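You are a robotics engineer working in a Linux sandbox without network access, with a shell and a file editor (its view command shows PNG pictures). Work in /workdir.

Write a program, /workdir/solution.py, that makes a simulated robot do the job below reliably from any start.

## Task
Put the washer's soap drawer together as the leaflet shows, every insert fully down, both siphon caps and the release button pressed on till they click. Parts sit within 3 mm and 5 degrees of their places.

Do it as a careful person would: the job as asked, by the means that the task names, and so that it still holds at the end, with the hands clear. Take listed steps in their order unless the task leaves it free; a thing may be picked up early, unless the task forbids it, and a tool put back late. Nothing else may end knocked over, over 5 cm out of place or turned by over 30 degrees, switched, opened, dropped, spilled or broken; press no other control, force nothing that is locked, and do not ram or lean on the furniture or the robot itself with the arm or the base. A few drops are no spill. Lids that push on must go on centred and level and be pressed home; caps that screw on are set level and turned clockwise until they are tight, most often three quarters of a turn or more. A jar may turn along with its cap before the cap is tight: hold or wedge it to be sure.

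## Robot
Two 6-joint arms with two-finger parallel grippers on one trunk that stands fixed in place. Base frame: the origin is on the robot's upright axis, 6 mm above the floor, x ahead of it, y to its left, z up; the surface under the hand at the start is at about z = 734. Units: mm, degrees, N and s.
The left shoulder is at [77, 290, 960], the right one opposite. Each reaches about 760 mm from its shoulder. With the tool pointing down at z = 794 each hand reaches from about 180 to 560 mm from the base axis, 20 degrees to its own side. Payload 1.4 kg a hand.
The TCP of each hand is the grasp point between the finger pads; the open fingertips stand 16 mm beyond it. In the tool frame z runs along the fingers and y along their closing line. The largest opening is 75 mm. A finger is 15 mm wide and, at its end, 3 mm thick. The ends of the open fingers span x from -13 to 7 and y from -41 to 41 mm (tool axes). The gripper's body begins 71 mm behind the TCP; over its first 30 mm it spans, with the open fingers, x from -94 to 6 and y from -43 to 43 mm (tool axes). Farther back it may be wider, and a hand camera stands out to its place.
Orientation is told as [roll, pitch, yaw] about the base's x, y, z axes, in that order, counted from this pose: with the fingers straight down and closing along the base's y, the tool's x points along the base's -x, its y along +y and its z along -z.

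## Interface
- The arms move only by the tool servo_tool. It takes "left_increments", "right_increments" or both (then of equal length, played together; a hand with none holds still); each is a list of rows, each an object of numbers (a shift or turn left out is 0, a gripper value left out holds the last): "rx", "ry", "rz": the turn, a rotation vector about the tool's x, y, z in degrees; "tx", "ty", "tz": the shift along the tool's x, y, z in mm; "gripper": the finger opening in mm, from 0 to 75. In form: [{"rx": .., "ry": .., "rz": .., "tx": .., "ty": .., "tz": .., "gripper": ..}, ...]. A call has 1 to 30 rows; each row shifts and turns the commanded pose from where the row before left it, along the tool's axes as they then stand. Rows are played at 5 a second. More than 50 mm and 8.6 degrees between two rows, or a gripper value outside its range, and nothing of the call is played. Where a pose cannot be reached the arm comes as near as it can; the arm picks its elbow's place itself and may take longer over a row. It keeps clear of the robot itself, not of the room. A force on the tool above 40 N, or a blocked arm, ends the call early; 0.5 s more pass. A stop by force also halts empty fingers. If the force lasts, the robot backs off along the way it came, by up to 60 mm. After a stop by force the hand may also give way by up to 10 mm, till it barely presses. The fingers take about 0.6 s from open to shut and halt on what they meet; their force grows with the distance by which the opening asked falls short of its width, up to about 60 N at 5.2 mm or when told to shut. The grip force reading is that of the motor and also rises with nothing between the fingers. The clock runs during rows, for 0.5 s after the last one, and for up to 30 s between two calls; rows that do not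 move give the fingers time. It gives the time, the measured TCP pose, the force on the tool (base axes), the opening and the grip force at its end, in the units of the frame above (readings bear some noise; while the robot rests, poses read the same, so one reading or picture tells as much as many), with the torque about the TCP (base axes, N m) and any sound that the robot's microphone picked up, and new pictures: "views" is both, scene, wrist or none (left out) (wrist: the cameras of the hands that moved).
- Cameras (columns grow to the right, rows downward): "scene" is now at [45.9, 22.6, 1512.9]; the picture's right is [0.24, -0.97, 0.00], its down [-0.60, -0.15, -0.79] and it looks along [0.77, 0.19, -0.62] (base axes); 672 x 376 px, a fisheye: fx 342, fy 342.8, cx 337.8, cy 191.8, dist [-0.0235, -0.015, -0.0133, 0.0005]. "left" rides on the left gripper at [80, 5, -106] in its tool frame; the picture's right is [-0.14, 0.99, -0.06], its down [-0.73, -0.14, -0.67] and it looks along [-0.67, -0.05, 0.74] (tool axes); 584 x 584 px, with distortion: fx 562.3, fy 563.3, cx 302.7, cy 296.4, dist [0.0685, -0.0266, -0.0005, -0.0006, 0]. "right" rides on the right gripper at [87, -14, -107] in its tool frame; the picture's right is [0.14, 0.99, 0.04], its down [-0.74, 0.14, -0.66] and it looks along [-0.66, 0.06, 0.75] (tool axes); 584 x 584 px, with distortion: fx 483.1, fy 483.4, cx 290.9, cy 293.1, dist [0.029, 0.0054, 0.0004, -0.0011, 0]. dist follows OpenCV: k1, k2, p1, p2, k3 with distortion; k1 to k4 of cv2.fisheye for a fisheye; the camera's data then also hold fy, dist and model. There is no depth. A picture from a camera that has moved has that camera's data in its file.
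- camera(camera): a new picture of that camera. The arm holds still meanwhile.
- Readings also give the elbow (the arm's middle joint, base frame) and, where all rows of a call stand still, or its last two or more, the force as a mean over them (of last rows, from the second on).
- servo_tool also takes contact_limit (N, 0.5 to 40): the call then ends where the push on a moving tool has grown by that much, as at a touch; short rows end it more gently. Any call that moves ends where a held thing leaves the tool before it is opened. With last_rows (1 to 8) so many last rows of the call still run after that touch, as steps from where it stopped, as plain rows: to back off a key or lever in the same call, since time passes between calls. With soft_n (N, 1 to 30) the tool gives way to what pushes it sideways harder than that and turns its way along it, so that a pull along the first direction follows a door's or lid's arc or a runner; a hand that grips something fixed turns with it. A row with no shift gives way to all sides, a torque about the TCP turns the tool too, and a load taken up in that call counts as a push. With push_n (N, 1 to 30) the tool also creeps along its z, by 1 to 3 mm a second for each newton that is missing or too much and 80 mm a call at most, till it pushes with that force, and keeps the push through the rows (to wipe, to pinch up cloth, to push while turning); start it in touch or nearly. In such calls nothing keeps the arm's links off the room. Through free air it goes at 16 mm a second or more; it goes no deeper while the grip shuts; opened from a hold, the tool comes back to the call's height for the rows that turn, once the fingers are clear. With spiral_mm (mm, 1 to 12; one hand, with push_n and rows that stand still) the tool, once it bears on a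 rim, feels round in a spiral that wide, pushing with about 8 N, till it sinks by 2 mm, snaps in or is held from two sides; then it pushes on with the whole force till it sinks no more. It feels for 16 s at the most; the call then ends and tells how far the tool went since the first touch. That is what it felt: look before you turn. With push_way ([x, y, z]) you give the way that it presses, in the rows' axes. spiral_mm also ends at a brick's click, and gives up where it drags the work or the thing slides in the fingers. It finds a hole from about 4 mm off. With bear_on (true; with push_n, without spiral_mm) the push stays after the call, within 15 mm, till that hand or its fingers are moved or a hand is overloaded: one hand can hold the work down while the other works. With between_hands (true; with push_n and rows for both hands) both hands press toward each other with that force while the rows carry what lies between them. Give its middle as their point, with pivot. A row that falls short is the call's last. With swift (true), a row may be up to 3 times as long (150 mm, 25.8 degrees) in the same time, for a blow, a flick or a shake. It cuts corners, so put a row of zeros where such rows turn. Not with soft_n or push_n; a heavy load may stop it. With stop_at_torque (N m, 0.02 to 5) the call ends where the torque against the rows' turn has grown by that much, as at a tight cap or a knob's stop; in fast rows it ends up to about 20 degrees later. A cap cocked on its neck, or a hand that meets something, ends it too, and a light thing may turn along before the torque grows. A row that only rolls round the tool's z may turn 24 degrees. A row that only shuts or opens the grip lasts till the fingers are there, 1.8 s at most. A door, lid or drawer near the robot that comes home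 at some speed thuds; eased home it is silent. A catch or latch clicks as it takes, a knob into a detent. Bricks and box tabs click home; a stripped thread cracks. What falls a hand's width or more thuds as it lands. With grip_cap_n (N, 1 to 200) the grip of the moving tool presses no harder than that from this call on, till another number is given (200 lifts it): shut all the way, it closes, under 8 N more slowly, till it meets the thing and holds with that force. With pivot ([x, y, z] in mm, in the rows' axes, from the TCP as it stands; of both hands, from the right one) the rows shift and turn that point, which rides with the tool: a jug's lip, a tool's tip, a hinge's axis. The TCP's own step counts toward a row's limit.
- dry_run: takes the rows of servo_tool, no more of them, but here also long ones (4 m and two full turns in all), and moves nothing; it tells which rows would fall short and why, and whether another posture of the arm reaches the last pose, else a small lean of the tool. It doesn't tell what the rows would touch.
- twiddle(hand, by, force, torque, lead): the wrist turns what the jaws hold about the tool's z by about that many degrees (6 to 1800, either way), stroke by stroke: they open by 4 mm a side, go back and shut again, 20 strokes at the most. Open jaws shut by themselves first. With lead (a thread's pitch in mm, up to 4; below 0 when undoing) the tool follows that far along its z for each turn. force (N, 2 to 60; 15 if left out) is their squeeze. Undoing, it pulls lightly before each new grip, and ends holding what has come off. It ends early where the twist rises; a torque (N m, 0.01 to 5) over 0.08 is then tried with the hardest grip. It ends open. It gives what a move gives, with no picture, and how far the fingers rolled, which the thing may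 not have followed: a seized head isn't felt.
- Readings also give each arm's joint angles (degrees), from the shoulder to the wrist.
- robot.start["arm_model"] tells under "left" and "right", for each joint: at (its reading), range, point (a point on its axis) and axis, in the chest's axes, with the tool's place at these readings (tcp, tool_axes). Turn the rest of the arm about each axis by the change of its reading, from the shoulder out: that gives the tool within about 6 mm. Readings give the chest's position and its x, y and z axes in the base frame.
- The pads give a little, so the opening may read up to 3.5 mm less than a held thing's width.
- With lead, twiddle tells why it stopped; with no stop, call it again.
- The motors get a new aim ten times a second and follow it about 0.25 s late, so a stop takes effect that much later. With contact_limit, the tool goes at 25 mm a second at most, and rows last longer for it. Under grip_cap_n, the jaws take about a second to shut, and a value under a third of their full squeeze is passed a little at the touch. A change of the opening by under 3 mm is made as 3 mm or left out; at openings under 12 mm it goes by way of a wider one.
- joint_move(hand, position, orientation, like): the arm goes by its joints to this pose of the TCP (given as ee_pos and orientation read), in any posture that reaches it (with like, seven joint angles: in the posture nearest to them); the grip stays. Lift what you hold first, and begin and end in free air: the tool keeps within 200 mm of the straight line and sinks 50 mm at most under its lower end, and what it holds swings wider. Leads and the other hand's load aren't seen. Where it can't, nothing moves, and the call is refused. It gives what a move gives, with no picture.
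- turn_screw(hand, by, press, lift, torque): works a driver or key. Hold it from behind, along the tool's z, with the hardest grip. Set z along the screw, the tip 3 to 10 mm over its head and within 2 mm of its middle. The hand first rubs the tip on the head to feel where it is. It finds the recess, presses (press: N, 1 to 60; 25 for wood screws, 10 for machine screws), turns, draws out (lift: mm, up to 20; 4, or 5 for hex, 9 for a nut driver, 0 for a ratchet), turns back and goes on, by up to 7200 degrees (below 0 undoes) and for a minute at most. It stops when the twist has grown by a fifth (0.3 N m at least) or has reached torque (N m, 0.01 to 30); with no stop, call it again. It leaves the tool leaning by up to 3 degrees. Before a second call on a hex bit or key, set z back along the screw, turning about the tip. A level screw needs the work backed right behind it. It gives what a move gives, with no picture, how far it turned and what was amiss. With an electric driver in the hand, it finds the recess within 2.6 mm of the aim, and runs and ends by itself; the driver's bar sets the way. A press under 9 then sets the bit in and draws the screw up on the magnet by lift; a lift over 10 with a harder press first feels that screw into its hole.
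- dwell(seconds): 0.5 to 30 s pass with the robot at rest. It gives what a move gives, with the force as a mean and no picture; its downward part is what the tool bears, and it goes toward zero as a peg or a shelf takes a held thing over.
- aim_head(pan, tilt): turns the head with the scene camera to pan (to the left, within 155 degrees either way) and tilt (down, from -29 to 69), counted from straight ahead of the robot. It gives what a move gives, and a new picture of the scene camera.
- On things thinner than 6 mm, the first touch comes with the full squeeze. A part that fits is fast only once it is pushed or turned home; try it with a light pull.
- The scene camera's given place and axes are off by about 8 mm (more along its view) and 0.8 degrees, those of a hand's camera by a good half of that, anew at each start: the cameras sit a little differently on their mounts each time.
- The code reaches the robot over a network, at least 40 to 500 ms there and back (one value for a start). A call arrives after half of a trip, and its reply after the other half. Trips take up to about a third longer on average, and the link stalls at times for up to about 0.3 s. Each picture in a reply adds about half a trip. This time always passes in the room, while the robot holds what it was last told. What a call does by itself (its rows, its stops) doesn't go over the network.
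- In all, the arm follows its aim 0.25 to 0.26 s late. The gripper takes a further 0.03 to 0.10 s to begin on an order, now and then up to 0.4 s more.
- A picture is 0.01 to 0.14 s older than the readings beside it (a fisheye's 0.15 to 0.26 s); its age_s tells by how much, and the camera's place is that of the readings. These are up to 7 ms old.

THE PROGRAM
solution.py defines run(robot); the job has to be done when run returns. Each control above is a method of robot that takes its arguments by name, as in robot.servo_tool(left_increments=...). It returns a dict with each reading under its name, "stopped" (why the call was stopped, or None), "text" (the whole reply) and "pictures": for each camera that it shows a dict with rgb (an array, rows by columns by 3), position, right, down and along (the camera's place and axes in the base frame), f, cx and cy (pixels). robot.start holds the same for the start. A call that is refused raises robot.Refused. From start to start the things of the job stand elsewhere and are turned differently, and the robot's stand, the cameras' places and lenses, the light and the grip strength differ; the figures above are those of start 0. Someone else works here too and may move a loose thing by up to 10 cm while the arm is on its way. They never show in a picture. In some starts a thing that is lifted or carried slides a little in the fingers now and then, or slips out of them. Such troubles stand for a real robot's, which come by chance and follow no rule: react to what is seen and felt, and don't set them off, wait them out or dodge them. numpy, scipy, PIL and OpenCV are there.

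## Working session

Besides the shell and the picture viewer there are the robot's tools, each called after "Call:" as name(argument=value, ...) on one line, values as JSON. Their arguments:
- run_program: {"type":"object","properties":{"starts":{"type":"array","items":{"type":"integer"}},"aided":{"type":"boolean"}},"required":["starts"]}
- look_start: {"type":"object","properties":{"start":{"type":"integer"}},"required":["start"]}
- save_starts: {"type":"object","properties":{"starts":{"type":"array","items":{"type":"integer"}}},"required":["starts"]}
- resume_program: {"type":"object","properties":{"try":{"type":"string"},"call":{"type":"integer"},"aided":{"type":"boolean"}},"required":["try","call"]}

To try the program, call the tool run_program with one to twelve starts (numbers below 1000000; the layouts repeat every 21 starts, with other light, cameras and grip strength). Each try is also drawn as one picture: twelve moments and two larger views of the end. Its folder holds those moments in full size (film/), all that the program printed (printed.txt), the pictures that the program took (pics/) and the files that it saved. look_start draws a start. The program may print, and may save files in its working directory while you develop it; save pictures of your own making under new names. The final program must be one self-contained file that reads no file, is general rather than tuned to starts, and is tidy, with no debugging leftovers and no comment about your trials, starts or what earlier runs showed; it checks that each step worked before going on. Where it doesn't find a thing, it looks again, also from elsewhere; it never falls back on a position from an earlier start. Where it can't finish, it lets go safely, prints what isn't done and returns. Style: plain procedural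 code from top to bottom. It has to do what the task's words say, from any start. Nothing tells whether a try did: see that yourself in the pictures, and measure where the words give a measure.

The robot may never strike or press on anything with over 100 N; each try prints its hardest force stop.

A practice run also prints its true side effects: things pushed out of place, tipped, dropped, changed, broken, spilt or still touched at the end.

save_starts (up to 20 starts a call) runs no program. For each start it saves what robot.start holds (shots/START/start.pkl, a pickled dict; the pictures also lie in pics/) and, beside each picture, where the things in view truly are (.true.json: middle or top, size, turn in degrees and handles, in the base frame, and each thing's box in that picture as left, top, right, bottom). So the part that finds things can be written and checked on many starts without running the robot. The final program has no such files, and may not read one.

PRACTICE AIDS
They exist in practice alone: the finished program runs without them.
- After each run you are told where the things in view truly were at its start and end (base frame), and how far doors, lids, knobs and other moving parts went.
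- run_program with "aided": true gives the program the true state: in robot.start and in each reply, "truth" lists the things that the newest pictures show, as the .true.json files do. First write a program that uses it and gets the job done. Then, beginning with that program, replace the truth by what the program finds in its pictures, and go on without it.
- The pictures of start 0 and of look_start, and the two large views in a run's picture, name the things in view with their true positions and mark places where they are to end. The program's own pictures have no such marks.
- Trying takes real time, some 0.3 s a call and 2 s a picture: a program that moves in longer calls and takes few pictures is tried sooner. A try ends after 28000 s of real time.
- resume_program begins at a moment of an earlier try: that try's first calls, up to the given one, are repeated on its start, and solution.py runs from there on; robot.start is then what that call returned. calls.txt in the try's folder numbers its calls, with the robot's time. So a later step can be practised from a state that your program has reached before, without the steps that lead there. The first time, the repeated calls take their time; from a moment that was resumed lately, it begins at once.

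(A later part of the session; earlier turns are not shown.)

View /tmp/m.png

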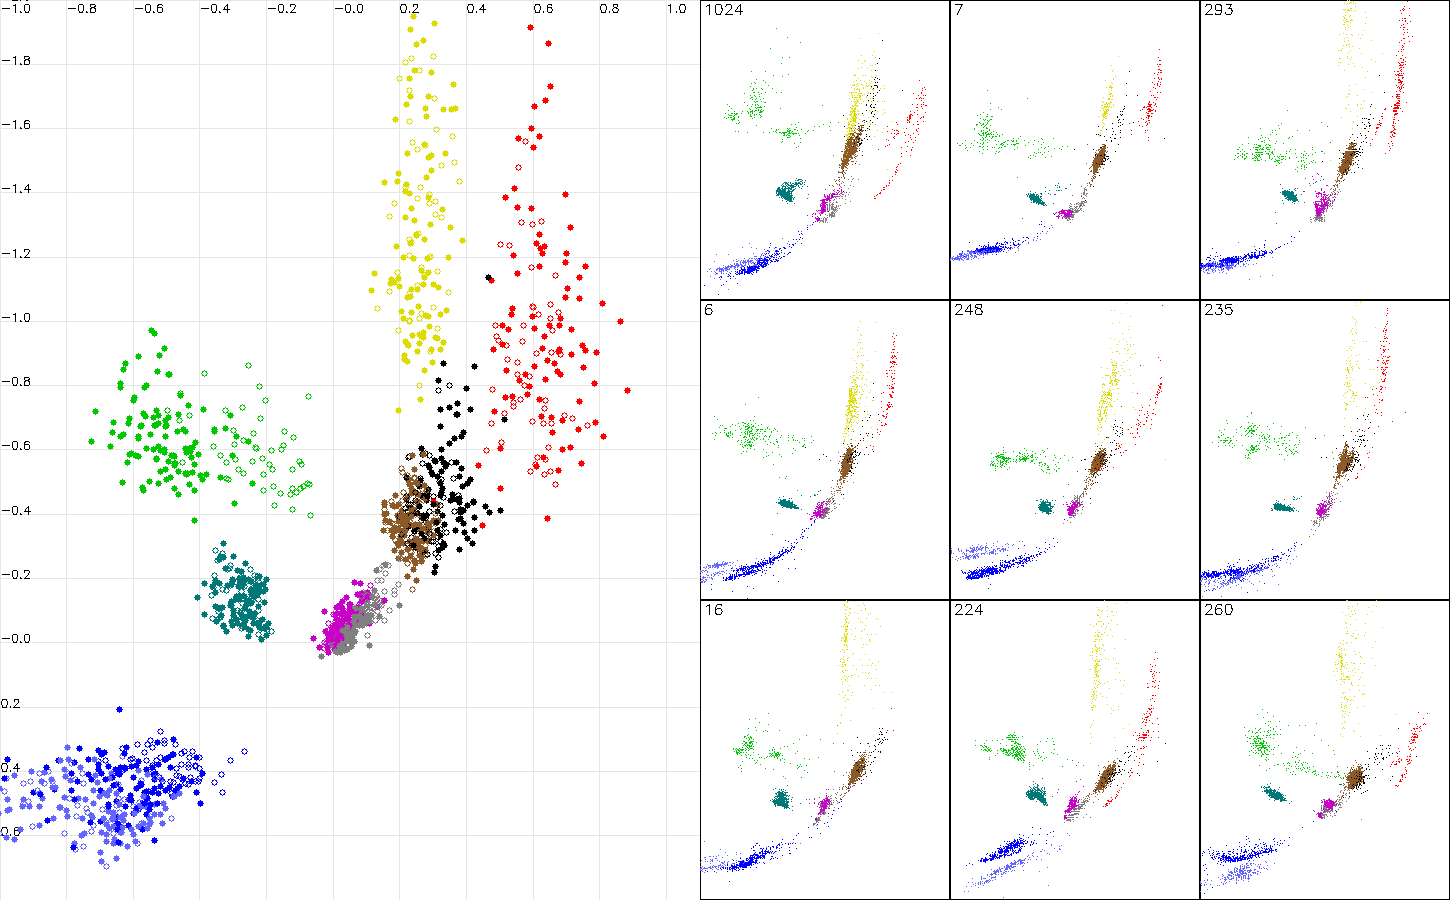

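```bash
cd /workdir && cat src/g_find.py
```

```text
# ---------------------------------------------------------------------------
# Finding the parts: roughly by their colours, exactly by their edges
# ---------------------------------------------------------------------------
# Middle and spread of log(red / green) and log(blue / green), with the drawer counted as grey.
COLOURS = [("blue", -0.6, 0.43, 0.28, 0.14), ("warm", 0.68, -0.95, 0.13, 0.3), ("warm", 0.22, -1.3, 0.13, 0.3),
           ("green", -0.48, -0.68, 0.2, 0.15), ("grey", 0.03, -0.04, 0.07, 0.08),
           ("ground", -0.22, -0.14, 0.07, 0.09), ("ground", 0.28, -0.39, 0.1, 0.12)]


def tints(rgb):
    levels = np.log(rgb + np.float32(3))
    return levels[..., ::2] - levels[..., 1:2]


def learn_casts(views):
    """Each camera's colour cast, from the white drawer."""
    points = apply(WORLD["drawer"], shift_grid(45, 8) * (2, 1, 0) + 40 * Z)
    for camera in {view["camera"] for view in views}:
        pixels = [pick_pixels(view["rgb"], project(view, points[in_sight(view, points)]))
                  for view in views if view["camera"] == camera]
        WORLD["casts"][camera] = np.median(tints(np.vstack(pixels)), 0)


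def has_colour(view, colour):
    if "colours" not in view:
        a, b = np.moveaxis(tints(view["rgb"]) - WORLD["casts"][view["camera"]], -1, 0)
        view["colours"] = np.argmin([((a - a0) / sa) ** 2 + ((b - b0) / sb) ** 2 + 2 * float(np.log(sa * sb))
                                     for _, a0, b0, sa, sb in COLOURS], 0).astype(np.uint8)
    return np.array([entry[0] == colour for entry in COLOURS])[view["colours"]]


def covered(view, shape, place):
    """The pixels that a shape covers, with a margin."""
    mask, points = np.zeros(view["range"].shape, np.uint8), apply(place, shape["points"])
    points = points[apply(inv(view["pose"]), points)[:, 2] > 20]
    if len(points):
        cv2.fillConvexPoly(mask, cv2.convexHull(project(view, points).astype(np.int32)), 1)
    return cv2.dilate(mask, np.ones((3, 3), np.uint8), iterations=1 if view["fisheye"] else 4) > 0


def beyond_table(view):
    """The pixels that show the room round the table."""
    top = cv2.erode(has_colour(view, "ground").astype(np.uint8), np.ones((5, 5), np.uint8))
    patches = [patch for patch in cv2.findContours(top, cv2.RETR_EXTERNAL, cv2.CHAIN_APPROX_SIMPLE)[0]
               if cv2.contourArea(patch) > 0.01 * top.size]
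    return cv2.fillConvexPoly(top * 0, cv2.convexHull(np.vstack(patches)), 1) == 0 if patches else top < 0


def votes(view, part, place=None):
    """For each pixel 1 if it may show the part, -1 if it does not, and 0 if something known is in the way.
    With the part's rough pose, only what stands before it is in the way."""
    kind = KINDS[part["kind"]]
    matching, unknown = has_colour(view, kind["colour"]), view["range"] < FAR
    if place is None:
        unknown |= covered(view, LEAFLET, WORLD["leaflet"]) | beyond_table(view)
    known = [(DRAWER, WORLD["drawer"], "grey")] + [(KINDS[other["kind"]]["shape"], other["pose"], KINDS[other["kind"]]["colour"])
                                                   for other in others_than(part)]
    for shape, where, colour in known:
        before = place is None or blocked(shape, apply(inv(where), view["pose"][:3, 3]),
                                          apply(inv(where) @ place, kind["shape"]["filling"])).any()
        unknown |= covered(view, shape, where) & np.where(matching, colour == kind["colour"], before)
    return cv2.GaussianBlur(np.where(unknown, 0, np.where(matching, 1, -1)).astype(np.float32), (0, 0), 1)


def singled_out(view, part, ballot):
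    """A view with the votes for a part, and with only the edges next to that part's colour."""
    near = cv2.dilate(has_colour(view, KINDS[part["kind"]]["colour"]).astype(np.uint8), np.ones((9, 9), np.uint8))
    weight = (0.05 + 0.95 * cv2.GaussianBlur(near.astype(np.float32), (0, 0), 1))[..., None]
    return dict(edged(view, weight), ballot=ballot)


def likely_spots(part, views, ballots, count=3):
    """Points above the ground that have the part's colour in all views, the best first."""
    shape = KINDS[part["kind"]]["shape"]
    grid = np.stack(np.meshgrid(np.arange(170, 800, 5.0), np.arange(-600, 600, 5.0), [0.0], indexing="ij"), -1)[:, :, 0]
    grid[..., 2] = ground_height(grid)
    layers = [sum(pick_pixels(ballot, project(view, grid + height * Z)) for view, ballot in zip(views, ballots))
              for height in np.arange(5, shape["size"][2], 15)]
    merit, spots = ndimage.gaussian_filter(np.square(np.maximum(layers, 0)).sum(0), norm(shape["size"]) / 25), []
    for _ in range(count):
        if merit.max() > 0.01:
            spots.append(grid.reshape(-1, 3)[merit.argmax()])
            merit[norm(grid - spots[-1], axis=-1) < 0.4 * norm(shape["size"]) + 10] = 0
    return spots


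def magnification(view, point):
    return view["focal"][0] / norm(view["pose"][:3, 3] - point)


def best_shift(shape, place, shifts, views, reluctance=0.0):
    """The best agreement of edges and colour over these shifts of a pose, and the pose that has it."""
    filling, scores = apply(place, shape["filling"][:30]) + shifts[:, None], -reluctance * norm(shifts, axis=1)
    for view in views:
        blur = 2.5 * max(magnification(view, place[:3, 3]), 1.3)
        blur = view["blur"] if abs((view["blur"] or 0) - blur) < 1.5 else int(blur + 0.5)
        scores += (score_shifts(view, shape, place, shifts, blur, 70)
                   + 0.4 * pick_pixels(view["ballot"], project(view, filling)).mean(1))
    return scores.max(), shifted(place, shifts[scores.argmax()])


def colour_share(part, place, views, screens):
    """How much of a part at this pose has the part's colour, where it is in sight."""
    kind, hits = KINDS[part["kind"]], []
    points = apply(place, kind["shape"]["filling"])
    for view in views:
        hits += list(pick_pixels(has_colour(view, kind["colour"]), project(view, points[in_sight(view, points, screens)])))
    return np.sum(hits) / (len(hits) + 1)


def fit_part(part, views, place, belief, reaches=(7, 5, 3, 2, 1.5), expected=None, pivot=None):
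    """An edge fit of a part, with a merit that also counts its colour; less so where it is expected, as sheen pales it."""
    screens = screens_for(part)
    fit = fit_edges(views, KINDS[part["kind"]]["shape"], place, belief, reaches, screens, expected, pivot)
    fit["merit"] = fit["score"] * np.interp(colour_share(part, fit["pose"], views, screens), (0, 0.85),
                                            (0 if expected is None else 0.7, 1))
    return fit


def leaning_guess(shape, place, views):
    """Tip a pose about, step by step, while that improves it."""
    shifts = np.vstack([shift_grid(5, 2.5) + height * Z for height in (-5, -2.5, 0, 2.5, 5)])
    score = -np.inf
    for angle in (10, 10, 10, 5, 5, 2.5):
        for axis in (X, -X, Y, -Y, Z, -Z):
            guess = best_shift(shape, nudged(place, np.r_[0, 0, 0, angle * axis], apply(place, shape["middle"])), shifts, views)
            score, place = max((score, place), guess, key=lambda choice: choice[0])
    return place


def fit_on_ground(part, views, place, belief):
    """A fit of a part whose merit is less if it lies in the ground or hovers over it."""
    fit = fit_part(part, views, place, belief)
    points = apply(inv(WORLD["board"]) @ fit["pose"], KINDS[part["kind"]]["shape"]["points"])
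    fit["merit"] *= np.interp(box_distance(GROUND["boxes"], points).min(), (-6, -3, 5, 15), (0.75, 1, 1, 0.85))
    return fit


def pose_near(part, spot, views):
    """The best fit of a part that lies about this spot in any way."""
    kind = KINDS[part["kind"]]
    shape, size = kind["shape"], norm(kind["shape"]["size"])
    shifts, firsts, seconds = shift_grid(8 + size / 6, 1.5 + size / 60), [], []
    for rest in kind["rests"]:
        span = 360 // len(kind["alike"]) if abs(rest[2, 2]) > 0.9 else 360
        guesses = [best_shift(shape, resting(shape, spot, turn(Z * yaw) @ rest), shifts, views)
                   for yaw in np.arange(0, span, 15 if size < 50 else 7.5 if rest is UPRIGHT else 12)]
        guesses.sort(key=lambda guess: -guess[0])
        firsts.append(guesses[0][1])
        seconds += [guess for _, guess in guesses if norm(turn_vector(guess @ inv(firsts[-1]))) > 25][:1]
    fits = [fit_on_ground(part, views, guess, trust([5, 5, 1, 0.3, 0.3, 8])) for guess in firsts + seconds]
    best = max(fits, key=lambda fit: fit["merit"])
    for guess in firsts if best["merit"] < 0.55 else ():
        fit = fit_on_ground(part, views, leaning_guess(shape, guess, views), trust([4] * 6))
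        best = fit if fit["merit"] > best["merit"] + 0.06 else best
    return best


def right_way_round(part, place, views, evidence=0.0):
    """A part's pose with its dark mark on the side where the views show it, and how sure that is."""
    if "mark" not in KINDS[part["kind"]]:
        return place, np.inf
    mark, around, inward, shade, turn_over = KINDS[part["kind"]]["mark"]
    for sign, side in ((1, place), (-1, place @ turn_over)):
        for view in views:
            sight = apply(side, np.mean(mark, 0)) - view["pose"][:3, 3]
            facing = unit(sight) @ side[:3, :3] @ inward
            if facing * 9 * view["focal"][0] / norm(sight) > 5 and in_sight(view, apply(side, mark), screens_for(part)).all():
                exact = fit_part(part, [edged(view)], side, trust([2, 2, 2, 0.1, 0.1, 0.1]), (3, 2))["pose"]
                dark, light = (np.median(pick_pixels(view["rgb"], project(view, apply(exact, points))).mean(-1))
                               for points in (mark, around))
                log("   end", sign, facing, dark / (light + 1))
                evidence += sign * facing * np.clip((shade - dark / (light + 1)) / (0.6 - 0.6 * shade), -1.2, 2)
    return place if evidence >= 0 else place @ turn_over, abs(evidence)


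def locate(part, views):
    """Search these views for a part. Gives the best fit, or None."""
    ballots, best = [votes(view, part) for view in views], None
    for spot in likely_spots(part, views, ballots):
        near = spot + shift_grid(20, 10) + 15 * Z
        sharpness = [in_sight(view, near, screens_for(part)).mean() ** 2 * magnification(view, spot) for view in views]
        some = [index for index in np.argsort(sharpness)[::-1][:3] if sharpness[index] > 0.05]
        if some:
            fit = pose_near(part, spot, [singled_out(views[index], part, ballots[index]) for index in some])
            log("   spot", part["kind"], spot, np.array(some), fit["merit"], fit["score"])
            best = fit if best is None or fit["merit"] > best["merit"] else best
            if best["merit"] > 0.4:
                break
    if best is None or best["merit"] < 0.2:
        return None
    best["pose"], best["sureness"] = right_way_round(part, best["pose"], views)
    return best


def track(part, views, place, belief, shifts, turns=((0, 0, 0),), pivot=None):
    """Fit a part that is near this pose, by about one of the shifts and turns."""
    shape, views = KINDS[part["kind"]]["shape"], [singled_out(view, part, votes(view, part, place)) for view in views]
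    pivot = apply(place, shape["middle"]) if pivot is None else pivot
    guesses = [best_shift(shape, nudged(place, np.r_[0, 0, 0, angles], pivot), shifts, views, 0.005) for angles in turns]
    guesses.sort(key=lambda guess: -guess[0])
    fits = [fit_part(part, views, guess, belief, expected=place, pivot=pivot) for _, guess in guesses[:2] + [(0, place)]]
    fit = max(fits, key=lambda choice: choice["merit"] - 0.005 * norm(difference(choice["pose"], place, pivot)[:3]))
    keep("track", part["kind"], views, fit, place, belief, shifts, turns, pivot, WORLD["parts"], WORLD["drawer"])
    return fit


def track_lying(part, views, height_doubt):
    """Fit a part that lies about where it was seen last. The flatter the view, the more a miss is put down to height."""
    tilted = np.abs(part["pose"][2, :3]).max() < 0.995 and abs(part["pose"][2, 2]) > 0.1
    plane = turn_onto(Z, (views[-1]["pose"] - part["pose"])[:3, 3] * (1, 1, 6))
    belief = trust([4, 4, height_doubt] + [3 if tilted else 0.2] * 2 + [5])
    belief[:3, :3] = plane @ belief[:3, :3] @ plane.T
    return track(part, views, part["pose"], belief, shift_grid(12, 1.2, *plane.T[:2]), np.outer((-6, 0, 6), Z))


def mend(view, place, found):
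    """Mend the poses of a hand's view and of its arm, knowing the true place of a thing that the view has at found."""
    arm, tool = ARMS[view["camera"]], model_tool(view["camera"], view["q"])
    view["pose"] = place @ inv(found) @ view["pose"]
    arm["mend"] = tool[:3, 3], difference(view["pose"] @ inv(arm["mount"]), tool, tool[:3, 3])


def shapes_in_hands():
    return [(KINDS[arm["held"]["kind"]]["shape"], tool_now(hand) @ arm["held"]["in_hand"])
            for hand, arm in ARMS.items() if arm["held"]]


def registered(view):
    """A hand's view, its pose mended by what it shows of the drawer and the board."""
    pivot = at_height(view, view["centre"] * (1, 0.6), WORLD["board"][2, 3])[0]
    fit = fit_edges([edged(view)], STATION, WORLD["board"], trust([2] * 3 + [0.3] * 3), (7, 5, 3, 2, 1.5),
                    shapes_besides() + shapes_in_hands(), pivot=pivot)
    log("  registered", fit["score"], fit["count"], difference(fit["pose"], WORLD["board"], pivot))
    if fit["score"] > 0.5 and fit["count"] > 100:
        mend(view, WORLD["board"], fit["pose"])
    return view


def best_look(robot, target, azimuths, distance, elevation, screens):
    """Look at a point with the hand that can do it best."""
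    choices = {hand: view_joints(hand, target, azimuths, distance, elevation, 80, screens=screens) for hand in HANDS}
    hand = min(HANDS, key=lambda hand: choices[hand][1] + norm(tool_now(hand)[:3, 3] - target) / 600)
    travel(robot, hand, choices[hand][0], WIDE_OPEN)
    return registered(hand_view(robot, hand))


def inspect(robot, part):
    """Look closely at a part whose pose is known roughly. Tells whether it is there."""
    shape, views = KINDS[part["kind"]]["shape"], []
    azimuths, elevation = range(0, 360, 15), 58
    if part["pose"][2, 2] > 0.9 and shape["size"][0] < 0.2 * shape["size"][1]:
        azimuths, elevation = azimuth_of(part["pose"][:3, 0]) + np.array([-30, 0, 30, 150, 180, 210]), 50
    for _ in range(3):
        if part["sureness"] < 1 and abs(part["pose"][2, 2]) < 0.5:
            azimuths, elevation = azimuth_of(part["pose"][:3, 2]) + np.array([0, 180]) + (0, 25, -25)[len(views)], 45
        views.append(best_look(robot, apply(part["pose"], shape["middle"]), azimuths, 170 + norm(shape["size"]) / 2,
                               elevation, screens_for(part)))
        fit = track_lying(part, views, 0.7)
        if fit["merit"] < 0.5:
            fit = max([fit, locate(part, views) or fit], key=lambda choice: choice["merit"])
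        log("inspect", part["kind"], fit["merit"], difference(fit["pose"], part["pose"], fit["pivot"]))
        if fit["merit"] > 0.33:
            part["pose"], part["sureness"] = right_way_round(part, fit["pose"], views, part["sureness"] * ("sureness" not in fit))
            if part["sureness"] > 0.5 and (fit["merit"] > 0.5 or len(views) > 1):
                return True
        azimuths = azimuth_of(views[-1]["pose"][:3, 2]) + np.array([-70, 70])
    return fit["merit"] > 0.33


def search_for(robot, part):
    """Look for a part where the head sees its colour and where it was last, then all over the board."""
    head, views = overview(robot), []
    spots = likely_spots(part, [head], [votes(head, part)]) + [part[key] for key in ("last",) if key in part]
    stops = [(spot, azimuth, 300, 65) for spot in spots for azimuth in (-40, 40)]
    stops += [(apply(WORLD["board"], (*target, 25)), azimuth + 15, distance + 40, elevation + 10)
              for _, target, azimuth, distance, elevation in TOUR]
    for target, azimuth, distance, elevation in stops:
        views = views[-3:] + [best_look(robot, target + 10 * Z, [azimuth], distance, elevation, screens_for(part))]
        fit = locate(part, [head] + views)
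        if fit and fit["merit"] > 0.33:
            part.update(pose=fit["pose"], sureness=fit["sureness"])
            if inspect(robot, part):
                return
            part["pose"] = None
    raise Trouble(f"the {part['kind']} is not to be found")


def find_parts(robot):
    """Find all parts in the views of the survey, the larger of each colour first."""
    views = WORLD.pop("views")
    learn_casts(views)
    views = [registered(view) if view["camera"] in HANDS else view for view in views]
    for kind in ("grille", "strainer", "gate", "panel", "divider", "cap", "cap", "button"):
        part = {"kind": kind, "pose": None}
        WORLD["parts"].append(part)
        fit = locate(part, views)
        if fit and fit["merit"] > 0.33:
            part.update(pose=fit["pose"], sureness=fit["sureness"])
        else:
            search_for(robot, part)
```

```bash
cd /workdir && cat src/z_run.py && cat dev/sv.py && cat dev/coldata.py && ls runs | tail -30
```

```text
# ---------------------------------------------------------------------------
# The job
# ---------------------------------------------------------------------------
def is_in_the_way(other, part, step):
    """Whether a part could be brought to its seat if the other were not there."""
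    place, other["pose"] = other["pose"], None
    move = plan_move(part, step)
    other["pose"] = place
    return move is not None


def next_move(robot, step):
    """The part to move next for a step, and its move: a part for the step, or else one that is in its way."""
    loose = [part for part in WORLD["parts"] if not part.get("done")]
    wanted = [part for part in loose if part["kind"] == step["kind"]]
    for part in loose:
        if part["pose"] is None:
            search_for(robot, part)
    seat = apply(WORLD["drawer"], step["seat"])
    wanted.sort(key=lambda part: (not part.get("in work"), norm(part["pose"][:3, 3] - seat)))
    for part in wanted:
        if not inspect(robot, part):
            raise lose(part)
        move = plan_move(part, step)
        if move:
            part["in work"] = True
            return part, move
    spots = np.array([wanted[0]["pose"][:3, 3], seat])
    near = [(norm(part["pose"][:3, 3] - spots, axis=1).min(), part) for part in loose if part is not wanted[0]]
    culprits = ([part for distance, part in near if distance < 250 and is_in_the_way(part, wanted[0], step)]
                or [part for distance, part in near if distance < 80])
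    for part in sorted(culprits, key=lambda culprit: REGRIP_COST[culprit["kind"]]):
        move = inspect(robot, part) and plan_move(part, None)
        if move:
            return part, move
    raise Trouble(f"the {step['name']} cannot be gripped where it lies")


def do_step(robot, step):
    """Move parts till this step of the leaflet is done; after a mishap, look again and go on from there."""
    mishaps = []
    for _ in range(18):
        try:
            for hand in HANDS:
                if ARMS[hand]["held"]:
                    put_aside(robot, hand)
            checkpoint(step["name"])
            part, move = next_move(robot, step)
            log("PLAN", step["name"], part["kind"], move["hand"], move["final"], bool(move["passed_on"]), move["opening"], [round(np.degrees(np.arcsin((move[k] @ grip_table("left", part["kind"])[0][move["grip"]])[2, 0]))) for k in ("start", "target")], move["start"][:3, 3], move["target"][:3, 3])
            take(robot, part, move)
            if move["passed_on"]:
                move = move["passed_on"]
                hand_over(robot, part, move)
            if move["final"]:
                insert(robot, move["hand"], step, move["target"])
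                return
            set_down(robot, move["hand"], move["target"])
        except Trouble as trouble:
            log("TROUBLE", trouble)
            mishaps.append(trouble)
            if len(mishaps) > 7:
                raise
    raise Trouble(f"the {step['name']} could not be brought to its place")


def run(robot):
    left_to_do = list(STEPS)
    try:
        get_bearings(robot)
        survey(robot)
        find_parts(robot)
        for step in STEPS:
            do_step(robot, step)
            left_to_do.pop(0)
    except (Trouble, robot.Refused) as trouble:
        print(f"Stopped because {trouble}. Not done: {', '.join(step['name'] for step in left_to_do)}.")
    for hand in HANDS:
        try:
            if ARMS[hand].get("held"):
                put_aside(robot, hand)
            if "board" in WORLD:
                travel(robot, hand, parked(hand))
        except (Trouble, robot.Refused) as trouble:
            print(f"The {hand} hand is not clear: {trouble}.")
    if not left_to_do:
        print("The soap drawer is put together.")
"""offline replay of the survey (and the finder with F=1)"""
exec(open('/workdir/dev/load.py').read())
def picture(f):
    p=json.load(open(f[:-3]+'json'));p['rgb']=cv2.imread(f)[:,:,::-1].copy();return p
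class Fake:
    def camera(s,camera): return {'pictures':{camera:s.pic}}
    def aim_head(s,**k): return {'pictures':{'scene':picture(FILES[0])}}
def look_at(robot,hand,*a):
    r,f=QUEUE[hand].pop(0);note_readings(r);ARMS[hand]['q']=ARMS[hand]['q']+EXTRA[hand];robot.pic=picture(f);return hand_view(robot,hand)
def travel(*a): pass
def search_for(robot,part): print('   SEARCH',part['kind'])
def replay(run):
    global FILES,QUEUE,EXTRA
    EXTRA={h:np.random.randn(6)*(1,.7,.7,2.5,2.5,2.5)*float(os.environ.get('E',0)) for h in HANDS}
    load(run,0);FILES=picfiles(run);R=pickle.load(open(run+'/replies.pkl','rb'));QUEUE={h:[] for h in HANDS};n=0
    for i,r in enumerate(R):
        if r[0] in('camera','aim_head'):
            if r[0]=='camera' and n<13: QUEUE[FILES[n].split('_')[-1][:-4]].append((R[i-1][3],FILES[n]))
            n+=1
    for h in HANDS: ARMS[h].update(errors=np.zeros(24),offsets=np.zeros(6),mend=(np.zeros(3),np.zeros(6)),held=None,mount=ARMS[h]['fingers']['mount'] if 'fingers' in ARMS[h] else ARMS[h]['given mount'])
    note_readings(R[1][3]);robot=Fake();WORLD.update(parts=[],sightings=[],casts={})
    view,board=head_view(robot);station=np.r_[board[:3,3],azimuth_of(board[:3,0])]
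    WORLD.update({"station by head": station}, station=station, board=board, drawer=board)
    WORLD.update(leaflet=find_leaflet(view)["pose"], views=[dict(view, board=inv(view["pose"]) @ board)])
    calibrate();survey(robot);return robot
if __name__=='__main__':
    LOG=[];_log=log
    def log(*a):
        LOG.append(a)
        if os.environ.get('V'): _log(*a)
    for run in sys.argv[1:]:
        if not os.path.exists(run+'/replies.pkl'): continue
        LOG.clear();t=time.time()
        try: robot=replay(run)
        except Trouble as e: print(e);continue
        print(run[5:],' '.join('%.2f'%a[3] for a in LOG if a[0]=='tour'),'%.0fs'%(time.time()-t),ARMS['left']['offsets'],ARMS['right']['offsets'],flush=True)
        if os.environ.get('F'):
            LOG.clear();find_parts(robot);print('     ',' '.join('%s %.2f'%(a[1][:3],a[4]) for a in LOG if 'spot' in a[0]))
        elif os.environ.get('V'): montage([draw(v,[(STATION,WORLD['board'])]) for v in WORLD['views'][6:12]],3)
__name__='x'
exec(open('/workdir/dev/sv.py').read())
def survey_views(run):
    load(run,0);FILES=picfiles(run);R=pickle.load(open(run+'/replies.pkl','rb'));n=0;views=[];robot=Fake()
    for h in HANDS: ARMS[h]['mend']=(np.zeros(3),np.zeros(6))
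    for i,r in enumerate(R):
        if r[0] in('camera','aim_head'):
            if n>=13: break
            if r[0]=='camera':
                note_readings(R[i-1][3]);robot.pic=picture(FILES[n]);views.append(hand_view(robot,FILES[n].split('_')[-1][:-4]))
            else:
                note_readings(R[1][3]);v=dict(make_view(picture(FILES[n])),camera='scene');mask_arms(v)
                s=WORLD['station by head'];fit=fit_edges([edged(v)],STATION,pose(s[:3],turn(Z*s[3])),trust([20,20,15,1,1,5]),(5,4,3,2,2,1.5))
                v['pose']=WORLD['board']@inv(fit['pose'])@v['pose'];views.append(v)
            n+=1
    return views
if len(sys.argv)==1:
    out=pickle.load(open('/tmp/col.pkl','rb')) if os.path.exists('/tmp/col.pkl') else {}
    for run in sorted(glob.glob('runs/02[2-9]*')+glob.glob('runs/03*')+glob.glob('runs/019*')):
        s=int(run.split('start')[1])
        if s in out or not os.path.exists(run+'/replies.pkl') or not os.path.exists(run+'/state_0029.pkl'): continue
        views=survey_views(run);D={}
        if s==1024:
            c=[c for k,c,t in true_parts(run) if k=='button'][0];WORLD['parts'][-1]['pose']=pose(c-7*Z)
        for v in views:
            t=tints(v['rgb'])-WORLD['casts'][v['camera']];t=np.dstack([t,v['rgb'].mean(-1),np.full(t.shape[:2],['scene','left','right'].index(v['camera']))])
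            def add(name,pts,screens):
                D.setdefault(name,[]).append(pick_pixels(t,project(v,pts[in_sight(v,pts,screens)])))
            for p in WORLD['parts']:
                S=KINDS[p['kind']]['shape'];add(p['kind'],apply(p['pose'],S['middle']+(S['filling']-S['middle'])*0.7),screens_for(p))
            add('board',apply(WORLD['board'],shift_grid(110,10)*(3,1,0)+(0,40,0)),screens_for(None))
            add('rack',apply(WORLD['board'],np.array([np.linspace(b[::2]+3,b[1::2]-3,6) for b in FIXTURES['boxes']]).reshape(-1,3)),[(DRAWER,WORLD['drawer'])]+shapes_besides())
            g=shift_grid(450,30)*(1,.6,0);g=g[(np.abs(g[:,0])>370)|(g[:,1]<-100)]-12*Z
            add('table',apply(WORLD['board'],g),screens_for(None))
        out[s]={k:np.vstack(x) for k,x in D.items()}
    pickle.dump(out,open('/tmp/col.pkl','wb'))
027_start231
027_start239
027_start248
027_start250
027_start251
027_start256
028_start260
028_start267
028_start269
028_start272
028_start277
028_start293
029_start1009
029_start1010
029_start1011
029_start1013
029_start1014
029_start1015
030_start1009
030_start1010
030_start1014
030_start1017
030_start1018
030_start1019
030_start1020
030_start1021
030_start1022
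030_start1024
030_start1026
030_start1029
```

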